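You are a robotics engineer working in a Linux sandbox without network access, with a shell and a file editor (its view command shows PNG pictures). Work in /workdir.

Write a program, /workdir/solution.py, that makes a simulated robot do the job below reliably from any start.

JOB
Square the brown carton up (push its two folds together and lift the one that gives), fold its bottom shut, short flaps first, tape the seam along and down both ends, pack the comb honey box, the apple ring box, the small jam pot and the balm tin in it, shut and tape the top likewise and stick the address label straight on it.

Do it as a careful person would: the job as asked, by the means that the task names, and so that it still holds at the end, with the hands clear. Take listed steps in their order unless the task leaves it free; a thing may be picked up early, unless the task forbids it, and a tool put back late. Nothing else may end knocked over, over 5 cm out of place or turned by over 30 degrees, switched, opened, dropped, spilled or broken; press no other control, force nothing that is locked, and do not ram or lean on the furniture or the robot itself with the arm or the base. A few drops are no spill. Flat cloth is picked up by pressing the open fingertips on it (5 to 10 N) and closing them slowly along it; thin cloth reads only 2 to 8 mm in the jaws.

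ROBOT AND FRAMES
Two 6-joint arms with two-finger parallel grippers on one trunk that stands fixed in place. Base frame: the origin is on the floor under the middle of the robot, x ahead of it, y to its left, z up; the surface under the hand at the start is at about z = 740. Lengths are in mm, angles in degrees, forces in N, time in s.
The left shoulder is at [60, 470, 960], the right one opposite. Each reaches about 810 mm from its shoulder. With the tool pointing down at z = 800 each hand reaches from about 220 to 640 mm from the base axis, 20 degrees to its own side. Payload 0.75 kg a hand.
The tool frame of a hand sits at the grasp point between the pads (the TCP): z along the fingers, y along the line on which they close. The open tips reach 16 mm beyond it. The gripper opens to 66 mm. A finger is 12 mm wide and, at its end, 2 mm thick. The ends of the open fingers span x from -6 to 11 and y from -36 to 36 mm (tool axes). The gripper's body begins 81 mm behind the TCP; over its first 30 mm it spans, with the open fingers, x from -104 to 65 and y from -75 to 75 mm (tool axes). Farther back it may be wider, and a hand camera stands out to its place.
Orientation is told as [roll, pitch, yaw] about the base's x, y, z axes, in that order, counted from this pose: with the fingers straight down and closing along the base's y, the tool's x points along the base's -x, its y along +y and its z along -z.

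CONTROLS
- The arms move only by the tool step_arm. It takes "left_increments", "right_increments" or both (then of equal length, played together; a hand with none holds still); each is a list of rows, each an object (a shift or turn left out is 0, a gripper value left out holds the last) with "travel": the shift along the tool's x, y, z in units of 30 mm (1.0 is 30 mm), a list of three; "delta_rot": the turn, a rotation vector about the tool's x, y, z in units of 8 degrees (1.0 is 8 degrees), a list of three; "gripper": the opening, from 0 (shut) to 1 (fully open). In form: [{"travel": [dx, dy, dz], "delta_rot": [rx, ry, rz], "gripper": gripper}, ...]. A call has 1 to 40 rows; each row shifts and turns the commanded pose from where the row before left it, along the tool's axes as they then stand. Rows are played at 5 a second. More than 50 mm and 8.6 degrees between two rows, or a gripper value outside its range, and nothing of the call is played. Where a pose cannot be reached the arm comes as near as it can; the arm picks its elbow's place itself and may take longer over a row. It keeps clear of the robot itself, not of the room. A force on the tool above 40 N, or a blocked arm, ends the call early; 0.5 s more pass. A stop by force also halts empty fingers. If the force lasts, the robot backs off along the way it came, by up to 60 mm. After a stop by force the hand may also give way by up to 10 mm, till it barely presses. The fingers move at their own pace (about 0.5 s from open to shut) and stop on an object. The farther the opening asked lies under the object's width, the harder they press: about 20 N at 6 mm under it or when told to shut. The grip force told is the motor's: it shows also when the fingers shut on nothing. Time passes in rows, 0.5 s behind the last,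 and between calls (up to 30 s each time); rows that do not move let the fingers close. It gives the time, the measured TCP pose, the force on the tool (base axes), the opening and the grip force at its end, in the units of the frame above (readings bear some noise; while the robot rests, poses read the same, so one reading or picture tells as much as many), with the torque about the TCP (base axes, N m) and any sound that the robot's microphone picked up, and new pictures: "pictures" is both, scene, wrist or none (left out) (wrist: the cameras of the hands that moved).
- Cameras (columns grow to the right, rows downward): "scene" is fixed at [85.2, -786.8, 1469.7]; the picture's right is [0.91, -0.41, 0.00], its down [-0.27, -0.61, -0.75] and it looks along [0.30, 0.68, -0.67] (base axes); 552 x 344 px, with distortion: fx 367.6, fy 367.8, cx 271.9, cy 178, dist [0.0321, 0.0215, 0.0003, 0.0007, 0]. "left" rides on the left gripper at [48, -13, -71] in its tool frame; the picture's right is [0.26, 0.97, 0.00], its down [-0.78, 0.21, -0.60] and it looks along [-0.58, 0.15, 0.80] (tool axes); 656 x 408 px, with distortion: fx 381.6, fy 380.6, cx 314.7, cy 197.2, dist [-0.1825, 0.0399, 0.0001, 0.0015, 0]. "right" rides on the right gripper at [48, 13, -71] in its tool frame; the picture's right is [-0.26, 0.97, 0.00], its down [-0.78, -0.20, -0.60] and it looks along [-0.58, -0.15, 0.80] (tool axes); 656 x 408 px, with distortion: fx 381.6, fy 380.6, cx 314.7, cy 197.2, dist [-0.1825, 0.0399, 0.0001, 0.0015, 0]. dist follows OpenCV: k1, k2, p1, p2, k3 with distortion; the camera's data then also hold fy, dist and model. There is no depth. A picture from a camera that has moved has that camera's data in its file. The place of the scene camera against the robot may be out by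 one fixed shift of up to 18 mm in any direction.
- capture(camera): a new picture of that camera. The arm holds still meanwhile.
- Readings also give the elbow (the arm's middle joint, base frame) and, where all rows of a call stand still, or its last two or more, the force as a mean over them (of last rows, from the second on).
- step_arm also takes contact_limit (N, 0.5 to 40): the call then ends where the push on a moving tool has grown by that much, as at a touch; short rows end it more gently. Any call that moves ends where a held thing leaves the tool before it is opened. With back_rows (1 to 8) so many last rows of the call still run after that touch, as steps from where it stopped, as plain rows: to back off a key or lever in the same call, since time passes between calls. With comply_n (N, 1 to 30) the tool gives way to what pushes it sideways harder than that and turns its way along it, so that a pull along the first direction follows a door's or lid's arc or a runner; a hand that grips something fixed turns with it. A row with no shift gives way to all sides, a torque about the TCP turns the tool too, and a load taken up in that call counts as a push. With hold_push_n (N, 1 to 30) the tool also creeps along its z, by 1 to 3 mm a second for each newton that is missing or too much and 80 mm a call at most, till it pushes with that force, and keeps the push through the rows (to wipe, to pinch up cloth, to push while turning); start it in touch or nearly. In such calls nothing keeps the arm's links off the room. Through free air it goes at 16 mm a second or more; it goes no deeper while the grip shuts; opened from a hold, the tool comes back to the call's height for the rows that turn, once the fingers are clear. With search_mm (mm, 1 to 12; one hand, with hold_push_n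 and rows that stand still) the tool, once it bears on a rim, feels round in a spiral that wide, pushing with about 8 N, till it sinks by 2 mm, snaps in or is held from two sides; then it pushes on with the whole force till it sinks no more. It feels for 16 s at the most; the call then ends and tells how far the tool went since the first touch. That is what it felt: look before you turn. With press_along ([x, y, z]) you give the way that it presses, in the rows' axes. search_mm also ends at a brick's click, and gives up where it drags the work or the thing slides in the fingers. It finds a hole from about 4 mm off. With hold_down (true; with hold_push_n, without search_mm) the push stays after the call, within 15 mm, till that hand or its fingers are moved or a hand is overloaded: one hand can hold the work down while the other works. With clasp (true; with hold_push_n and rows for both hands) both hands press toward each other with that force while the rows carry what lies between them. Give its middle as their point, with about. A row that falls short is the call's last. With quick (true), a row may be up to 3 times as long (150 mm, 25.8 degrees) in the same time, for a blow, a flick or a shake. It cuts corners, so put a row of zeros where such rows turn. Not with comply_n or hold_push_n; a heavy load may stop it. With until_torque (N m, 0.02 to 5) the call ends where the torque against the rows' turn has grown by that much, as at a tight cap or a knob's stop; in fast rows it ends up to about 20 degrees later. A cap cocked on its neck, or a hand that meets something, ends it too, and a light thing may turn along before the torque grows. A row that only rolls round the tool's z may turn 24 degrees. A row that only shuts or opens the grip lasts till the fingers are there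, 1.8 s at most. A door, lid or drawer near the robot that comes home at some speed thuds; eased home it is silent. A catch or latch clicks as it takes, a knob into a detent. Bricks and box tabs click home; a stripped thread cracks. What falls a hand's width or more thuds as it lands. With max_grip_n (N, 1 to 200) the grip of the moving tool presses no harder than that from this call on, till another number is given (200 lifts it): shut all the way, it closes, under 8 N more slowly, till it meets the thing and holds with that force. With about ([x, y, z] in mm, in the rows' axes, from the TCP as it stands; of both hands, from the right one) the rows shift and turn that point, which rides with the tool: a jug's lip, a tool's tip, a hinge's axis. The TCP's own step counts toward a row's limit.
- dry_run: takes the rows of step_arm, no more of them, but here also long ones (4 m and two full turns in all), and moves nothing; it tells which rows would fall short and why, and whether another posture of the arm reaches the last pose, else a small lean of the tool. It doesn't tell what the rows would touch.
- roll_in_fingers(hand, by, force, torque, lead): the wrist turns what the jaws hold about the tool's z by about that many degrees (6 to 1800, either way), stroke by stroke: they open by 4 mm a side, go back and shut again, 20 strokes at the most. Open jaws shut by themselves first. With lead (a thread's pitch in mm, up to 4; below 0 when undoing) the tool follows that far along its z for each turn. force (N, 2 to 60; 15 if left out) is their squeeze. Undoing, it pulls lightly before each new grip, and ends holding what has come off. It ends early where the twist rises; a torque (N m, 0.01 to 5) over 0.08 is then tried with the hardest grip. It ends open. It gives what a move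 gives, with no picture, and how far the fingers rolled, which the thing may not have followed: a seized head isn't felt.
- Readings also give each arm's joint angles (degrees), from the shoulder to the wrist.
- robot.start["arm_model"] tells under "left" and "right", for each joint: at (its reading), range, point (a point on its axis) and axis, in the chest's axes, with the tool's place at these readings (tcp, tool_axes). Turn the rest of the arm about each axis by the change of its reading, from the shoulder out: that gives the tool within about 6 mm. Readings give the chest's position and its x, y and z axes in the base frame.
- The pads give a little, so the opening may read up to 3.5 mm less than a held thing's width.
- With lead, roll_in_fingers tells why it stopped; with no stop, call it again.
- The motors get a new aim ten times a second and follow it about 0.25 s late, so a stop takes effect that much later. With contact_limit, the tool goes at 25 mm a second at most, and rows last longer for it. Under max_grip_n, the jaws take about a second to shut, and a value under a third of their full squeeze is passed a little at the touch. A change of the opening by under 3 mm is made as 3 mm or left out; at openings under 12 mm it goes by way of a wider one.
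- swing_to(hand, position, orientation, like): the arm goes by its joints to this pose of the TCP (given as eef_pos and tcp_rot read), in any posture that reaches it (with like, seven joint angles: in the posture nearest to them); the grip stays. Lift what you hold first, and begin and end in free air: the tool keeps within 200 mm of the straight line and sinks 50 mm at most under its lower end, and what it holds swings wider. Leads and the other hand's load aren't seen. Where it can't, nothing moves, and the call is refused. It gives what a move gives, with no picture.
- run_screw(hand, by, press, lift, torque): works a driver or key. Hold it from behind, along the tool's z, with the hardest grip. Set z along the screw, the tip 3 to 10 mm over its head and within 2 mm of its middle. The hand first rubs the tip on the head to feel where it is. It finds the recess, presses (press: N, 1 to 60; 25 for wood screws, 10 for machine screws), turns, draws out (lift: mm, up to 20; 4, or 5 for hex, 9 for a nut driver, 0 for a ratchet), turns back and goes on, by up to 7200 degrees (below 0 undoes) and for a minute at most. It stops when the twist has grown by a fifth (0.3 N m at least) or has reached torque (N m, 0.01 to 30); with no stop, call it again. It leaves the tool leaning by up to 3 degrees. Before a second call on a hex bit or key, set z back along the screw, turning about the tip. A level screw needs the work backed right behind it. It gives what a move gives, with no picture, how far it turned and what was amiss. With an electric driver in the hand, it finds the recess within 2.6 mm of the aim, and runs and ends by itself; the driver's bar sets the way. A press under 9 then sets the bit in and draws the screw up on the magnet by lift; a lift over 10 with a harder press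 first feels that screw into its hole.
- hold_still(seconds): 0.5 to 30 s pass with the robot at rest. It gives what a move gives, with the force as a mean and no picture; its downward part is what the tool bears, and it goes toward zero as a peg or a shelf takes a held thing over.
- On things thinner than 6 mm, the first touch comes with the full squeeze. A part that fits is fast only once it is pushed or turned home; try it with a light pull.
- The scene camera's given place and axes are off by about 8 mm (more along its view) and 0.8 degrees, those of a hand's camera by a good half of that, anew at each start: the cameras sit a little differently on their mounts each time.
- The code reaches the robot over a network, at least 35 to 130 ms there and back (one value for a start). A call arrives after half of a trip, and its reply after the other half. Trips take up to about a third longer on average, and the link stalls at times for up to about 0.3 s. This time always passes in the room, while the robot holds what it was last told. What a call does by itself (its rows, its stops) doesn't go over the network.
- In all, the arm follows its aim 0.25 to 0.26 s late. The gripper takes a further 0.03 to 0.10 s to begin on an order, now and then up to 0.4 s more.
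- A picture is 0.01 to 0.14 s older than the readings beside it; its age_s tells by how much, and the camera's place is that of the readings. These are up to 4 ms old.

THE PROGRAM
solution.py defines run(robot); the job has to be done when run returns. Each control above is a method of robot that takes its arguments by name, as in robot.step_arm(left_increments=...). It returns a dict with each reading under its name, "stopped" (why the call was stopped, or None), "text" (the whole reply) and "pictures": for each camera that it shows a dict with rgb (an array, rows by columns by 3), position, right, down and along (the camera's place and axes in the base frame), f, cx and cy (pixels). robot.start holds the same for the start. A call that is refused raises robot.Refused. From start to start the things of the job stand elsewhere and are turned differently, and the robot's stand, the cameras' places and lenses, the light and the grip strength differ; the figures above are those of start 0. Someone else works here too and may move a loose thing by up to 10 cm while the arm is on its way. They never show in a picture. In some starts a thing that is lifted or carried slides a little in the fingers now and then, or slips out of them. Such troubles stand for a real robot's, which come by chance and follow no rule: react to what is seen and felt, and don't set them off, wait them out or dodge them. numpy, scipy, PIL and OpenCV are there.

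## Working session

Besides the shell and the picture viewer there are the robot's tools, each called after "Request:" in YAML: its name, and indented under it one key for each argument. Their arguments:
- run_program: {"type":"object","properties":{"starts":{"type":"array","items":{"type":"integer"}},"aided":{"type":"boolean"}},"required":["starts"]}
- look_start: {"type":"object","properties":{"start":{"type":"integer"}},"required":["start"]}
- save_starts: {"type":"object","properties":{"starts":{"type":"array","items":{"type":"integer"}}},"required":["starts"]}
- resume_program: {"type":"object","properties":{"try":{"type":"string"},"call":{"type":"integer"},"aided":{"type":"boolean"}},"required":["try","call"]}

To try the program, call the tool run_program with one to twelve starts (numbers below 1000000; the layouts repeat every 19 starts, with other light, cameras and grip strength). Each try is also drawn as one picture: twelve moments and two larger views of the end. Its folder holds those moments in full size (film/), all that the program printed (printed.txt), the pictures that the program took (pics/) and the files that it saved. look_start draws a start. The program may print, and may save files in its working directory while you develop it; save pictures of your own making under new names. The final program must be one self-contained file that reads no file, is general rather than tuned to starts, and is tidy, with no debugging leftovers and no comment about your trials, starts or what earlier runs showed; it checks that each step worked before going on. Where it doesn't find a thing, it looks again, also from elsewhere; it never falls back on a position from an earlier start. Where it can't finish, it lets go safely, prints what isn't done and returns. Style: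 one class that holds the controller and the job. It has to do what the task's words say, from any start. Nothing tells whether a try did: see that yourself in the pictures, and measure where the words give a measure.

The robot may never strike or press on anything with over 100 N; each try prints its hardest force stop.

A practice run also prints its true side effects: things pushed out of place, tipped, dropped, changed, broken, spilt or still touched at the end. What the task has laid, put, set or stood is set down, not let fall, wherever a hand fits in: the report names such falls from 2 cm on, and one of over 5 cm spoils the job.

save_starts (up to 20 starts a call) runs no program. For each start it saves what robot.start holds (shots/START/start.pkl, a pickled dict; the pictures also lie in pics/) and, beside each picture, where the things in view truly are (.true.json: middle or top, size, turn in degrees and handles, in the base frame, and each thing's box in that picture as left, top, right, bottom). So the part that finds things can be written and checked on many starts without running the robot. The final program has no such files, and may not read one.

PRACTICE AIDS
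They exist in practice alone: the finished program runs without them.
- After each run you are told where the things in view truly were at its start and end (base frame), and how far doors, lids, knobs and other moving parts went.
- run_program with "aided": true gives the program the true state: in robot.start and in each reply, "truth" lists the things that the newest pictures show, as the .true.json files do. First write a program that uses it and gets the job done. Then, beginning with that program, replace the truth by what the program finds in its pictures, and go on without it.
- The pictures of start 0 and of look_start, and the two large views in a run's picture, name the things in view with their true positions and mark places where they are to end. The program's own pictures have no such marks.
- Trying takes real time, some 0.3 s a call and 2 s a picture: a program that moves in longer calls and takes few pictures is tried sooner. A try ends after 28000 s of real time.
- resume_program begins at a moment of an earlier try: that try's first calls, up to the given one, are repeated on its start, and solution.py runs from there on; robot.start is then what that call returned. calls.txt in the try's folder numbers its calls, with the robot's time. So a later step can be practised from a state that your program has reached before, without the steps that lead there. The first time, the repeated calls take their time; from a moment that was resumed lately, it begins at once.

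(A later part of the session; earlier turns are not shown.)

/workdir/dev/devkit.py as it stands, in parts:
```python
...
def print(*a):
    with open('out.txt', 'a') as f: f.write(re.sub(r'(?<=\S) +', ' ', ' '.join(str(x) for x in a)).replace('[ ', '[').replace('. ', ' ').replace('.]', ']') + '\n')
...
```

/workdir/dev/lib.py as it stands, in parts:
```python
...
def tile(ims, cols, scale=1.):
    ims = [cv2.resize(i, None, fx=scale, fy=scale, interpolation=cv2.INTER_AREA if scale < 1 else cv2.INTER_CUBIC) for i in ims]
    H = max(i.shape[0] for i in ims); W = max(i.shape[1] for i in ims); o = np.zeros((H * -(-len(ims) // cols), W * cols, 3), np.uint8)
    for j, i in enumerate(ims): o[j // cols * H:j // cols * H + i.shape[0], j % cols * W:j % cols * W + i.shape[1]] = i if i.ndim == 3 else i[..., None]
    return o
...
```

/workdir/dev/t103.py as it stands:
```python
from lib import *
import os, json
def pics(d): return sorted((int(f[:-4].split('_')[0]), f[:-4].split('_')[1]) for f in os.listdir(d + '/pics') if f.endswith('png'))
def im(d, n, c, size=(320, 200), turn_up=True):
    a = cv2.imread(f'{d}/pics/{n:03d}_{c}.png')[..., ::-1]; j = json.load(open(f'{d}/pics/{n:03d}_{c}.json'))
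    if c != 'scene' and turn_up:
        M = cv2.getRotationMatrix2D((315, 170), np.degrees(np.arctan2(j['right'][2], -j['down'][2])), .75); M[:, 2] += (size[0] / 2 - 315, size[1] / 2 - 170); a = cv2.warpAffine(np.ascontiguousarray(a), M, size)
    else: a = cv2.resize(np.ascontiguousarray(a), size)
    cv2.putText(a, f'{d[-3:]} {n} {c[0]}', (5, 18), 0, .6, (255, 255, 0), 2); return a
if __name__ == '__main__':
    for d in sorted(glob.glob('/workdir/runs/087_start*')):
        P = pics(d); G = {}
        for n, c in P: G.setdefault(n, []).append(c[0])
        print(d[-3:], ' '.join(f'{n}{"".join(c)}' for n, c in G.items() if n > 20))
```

View /workdir/v/lb0.png

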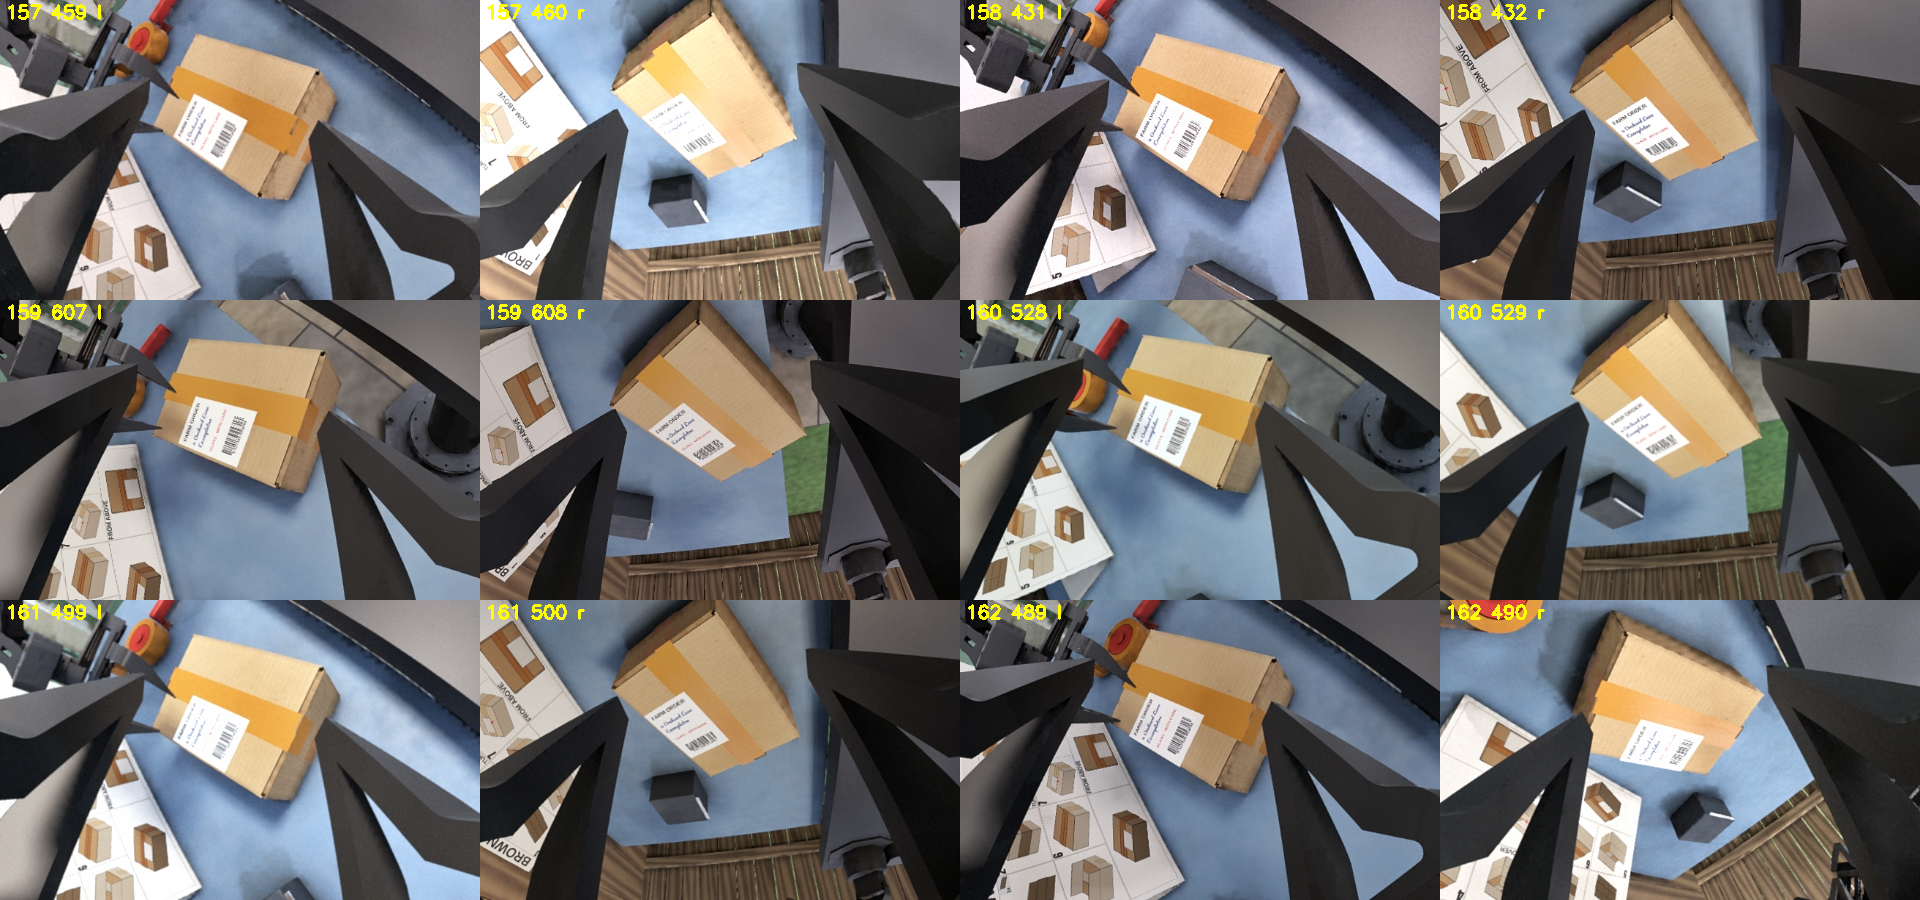

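View /workdir/v/lb1.png

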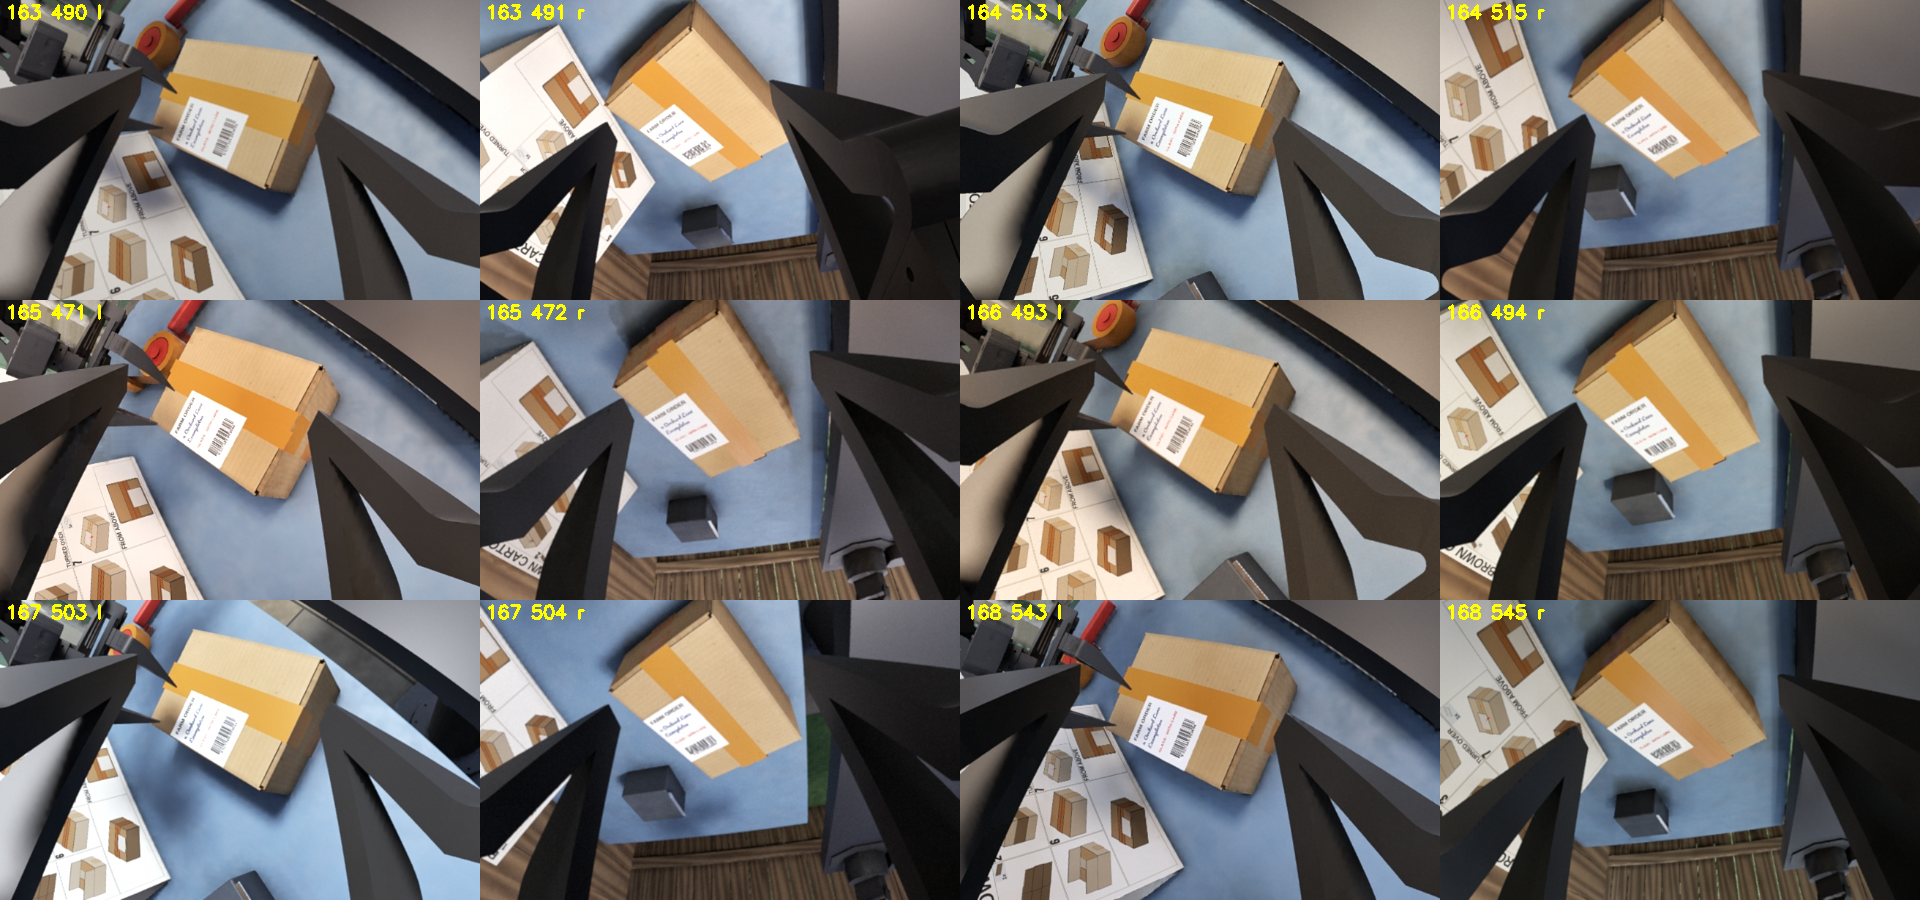

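View /workdir/v/g160.png

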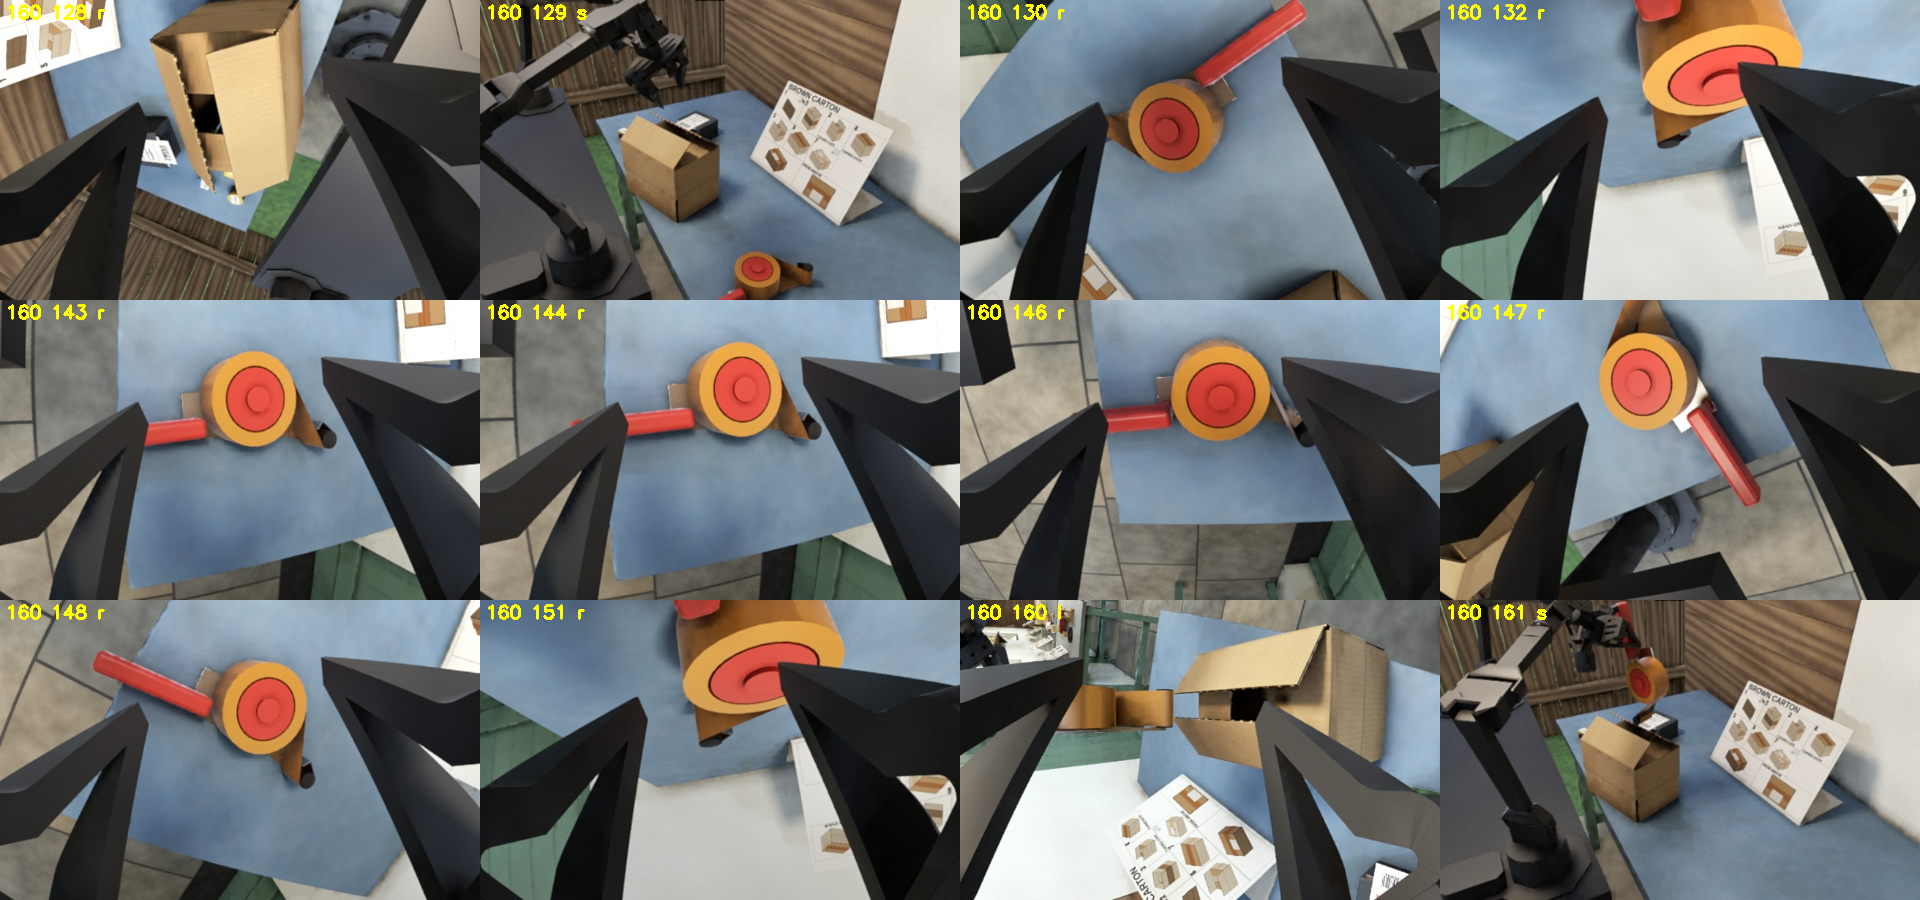

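```bash
cd /workdir/dev; cat > t106.py <<'E'
from t103 import *
R={int(d.split('start')[-1].lstrip('_')):d for d in glob.glob('/workdir/runs/087_start*')}
W={'a':[(159,375,425),(164,300,335)],'b':[(166,255,280),(168,245,295)],'c':[(160,245,275),(160,375,400)]}
for k,ws in W.items():
    ims=[]
    for s,a,b in ws:
        P=[(n,c) for n,c in pics(R[s]) if a<=n<=b]
        print(s,P)
        ims+=[im(R[s],n,c,size=(384,240),turn_up=False) for n,c in P]
    t=tile(ims[:30],5)
    cv2.imwrite(f'/workdir/v/re_{k}.png',np.ascontiguousarray(t[...,::-1]))
E
python3 t106.py; cmp ../solution.py ../runs/087_start160/solution.py && echo same; wc ../solution.py; grep -n "^class \|^def \|^import \|^from " ../solution.py; grep -n "open(\|imwrite\|truth\|pickle\|np.load\|np.save" ../solution.py; grep -n "#" ../solution.py | head -40
```

```text
159 [(382, 'right'), (387, 'right'), (389, 'left'), (390, 'left'), (393, 'right'), (395, 'right'), (405, 'left'), (408, 'right'), (413, 'right')]
164 [(310, 'right'), (314, 'right'), (316, 'left'), (317, 'left'), (321, 'left'), (326, 'left')]
166 [(258, 'left'), (262, 'left'), (264, 'left'), (267, 'left'), (271, 'left')]
168 [(255, 'right'), (257, 'left'), (260, 'right'), (265, 'right'), (278, 'left'), (280, 'left'), (283, 'left'), (289, 'left')]
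160 [(247, 'left'), (255, 'left'), (259, 'left'), (262, 'left'), (273, 'right')]
160 [(377, 'right'), (382, 'right'), (390, 'left'), (393, 'right'), (398, 'right')]
same
  2103  14403 118137 ../solution.py
6:import copy
7:import itertools
8:import re
9:from types import SimpleNamespace
11:import cv2
12:import numpy as np
13:from scipy.spatial.transform import Rotation
82:def vec(*values):
86:def unit(v):
90:def cos(degrees):
94:def sin(degrees):
98:def turn(axis, degrees):
103:def turn_vector(rotation):
107:def frame(z, x=None, y=None):
114:def wrap(degrees, period=360.):
118:def shoulder(hand):
122:def elbow(hand, q):
126:def forward(hand, q):
134:def inverse(hand, position, axes, like=None):
154:def joint_margin(q):
158:def ramp(value, none, full):
163:def beyond(points, x, y, half_length, half_width, rounding=0.):
169:def block(xs, ys, zs):
174:def blend(first, second, share):
179:def pointing(heading, pitch, roll=0.):
184:def ski(point, normal, heading, opening, overlap):
191:def tip(point, axes, opening=None, at=(3, 0, 17)):
196:class CartonJob:
2102:def run(robot):
1169:    def make_room_to_open(self):
1204:            if cramped(6) and not self.make_room_to_open() and cramped(2):
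217:    # ---------------------------------------------------------------- moving the arms
409:    # ---------------------------------------------------------------- cameras
504:    # ---------------------------------------------------------------- fitting shapes to pictures
610:    # ---------------------------------------------------------------- the carton's shape
704:    # ---------------------------------------------------------------- keeping clear of things
876:    # ---------------------------------------------------------------- finding things
1036:    # ---------------------------------------------------------------- keeping track of the carton
1116:    # ---------------------------------------------------------------- opening the flat carton
1209:    # ---------------------------------------------------------------- standing the carton up
1328:    # ---------------------------------------------------------------- shutting the flaps
1399:    # ---------------------------------------------------------------- taping
1703:    # ---------------------------------------------------------------- turning the carton over
1778:    # ---------------------------------------------------------------- packing
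1962:    # ---------------------------------------------------------------- labelling
2033:    # ---------------------------------------------------------------- the job
```

View /workdir/v/re_a.png

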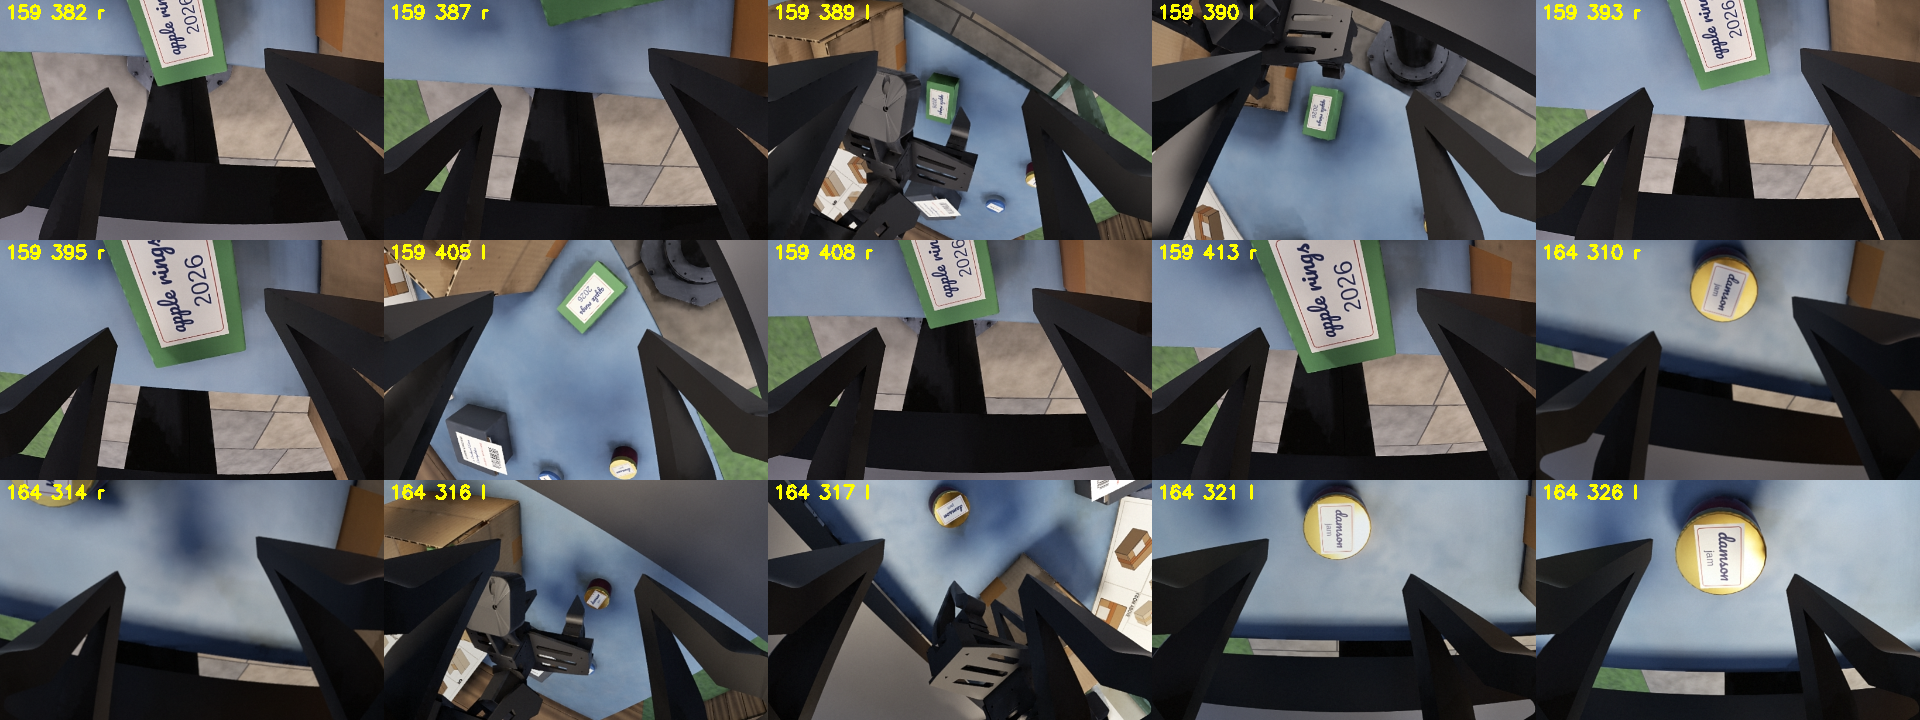

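View /workdir/v/re_b.png

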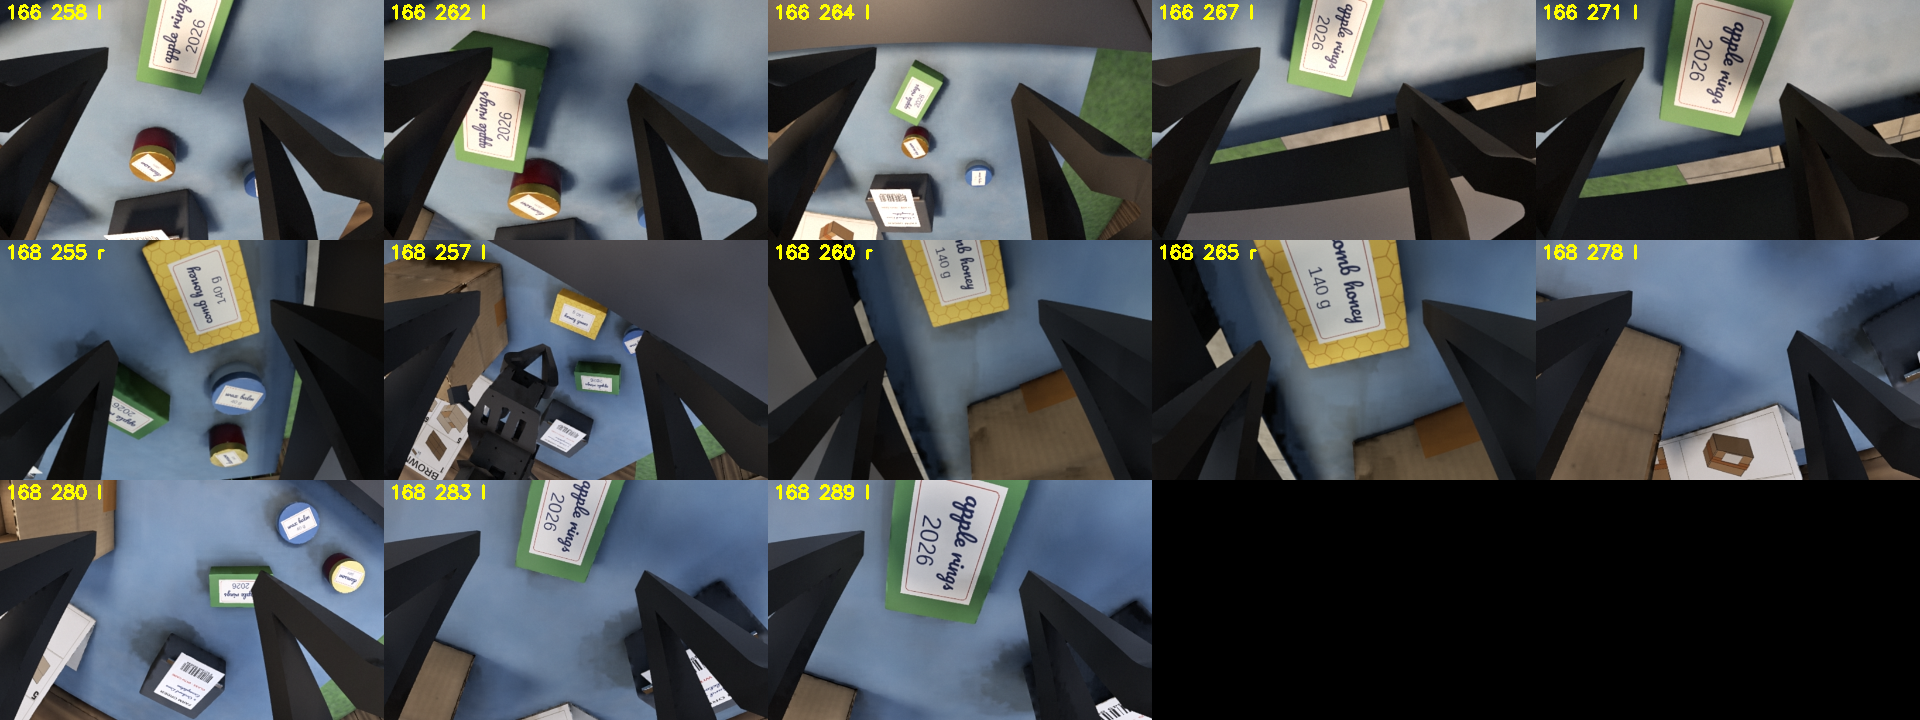

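View /workdir/v/re_c.png

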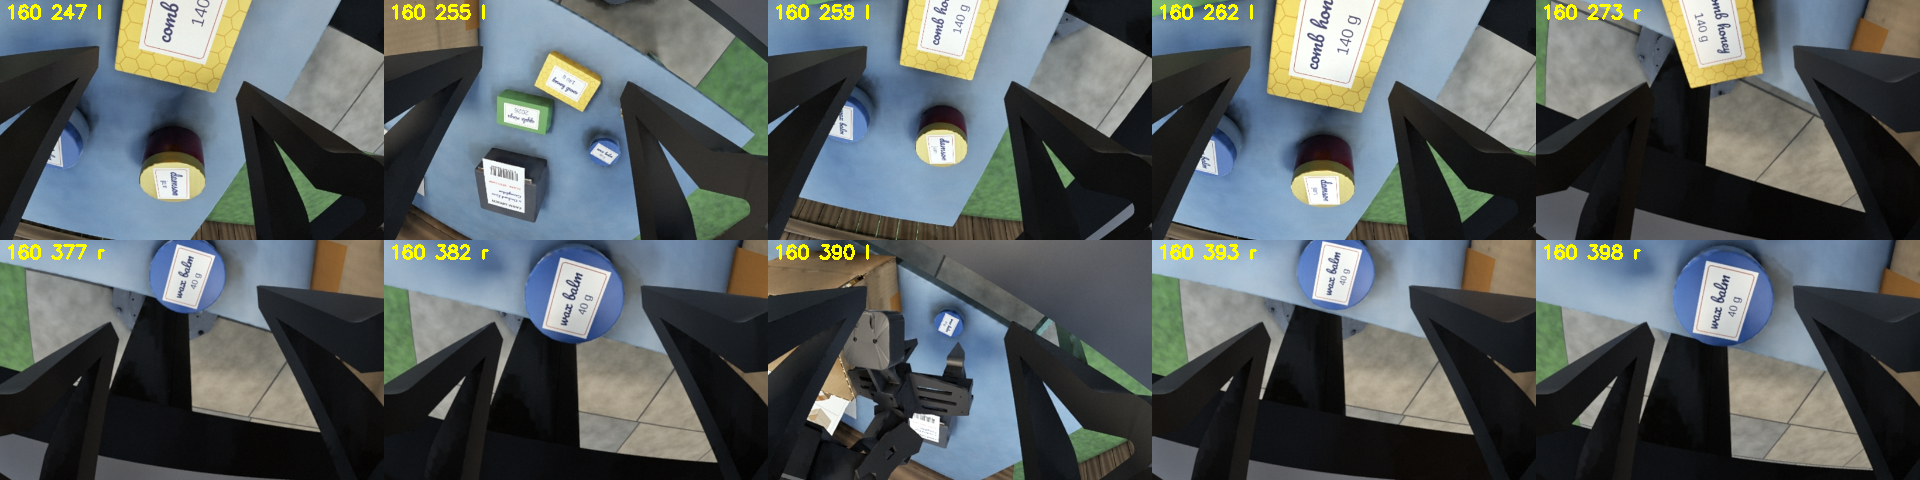

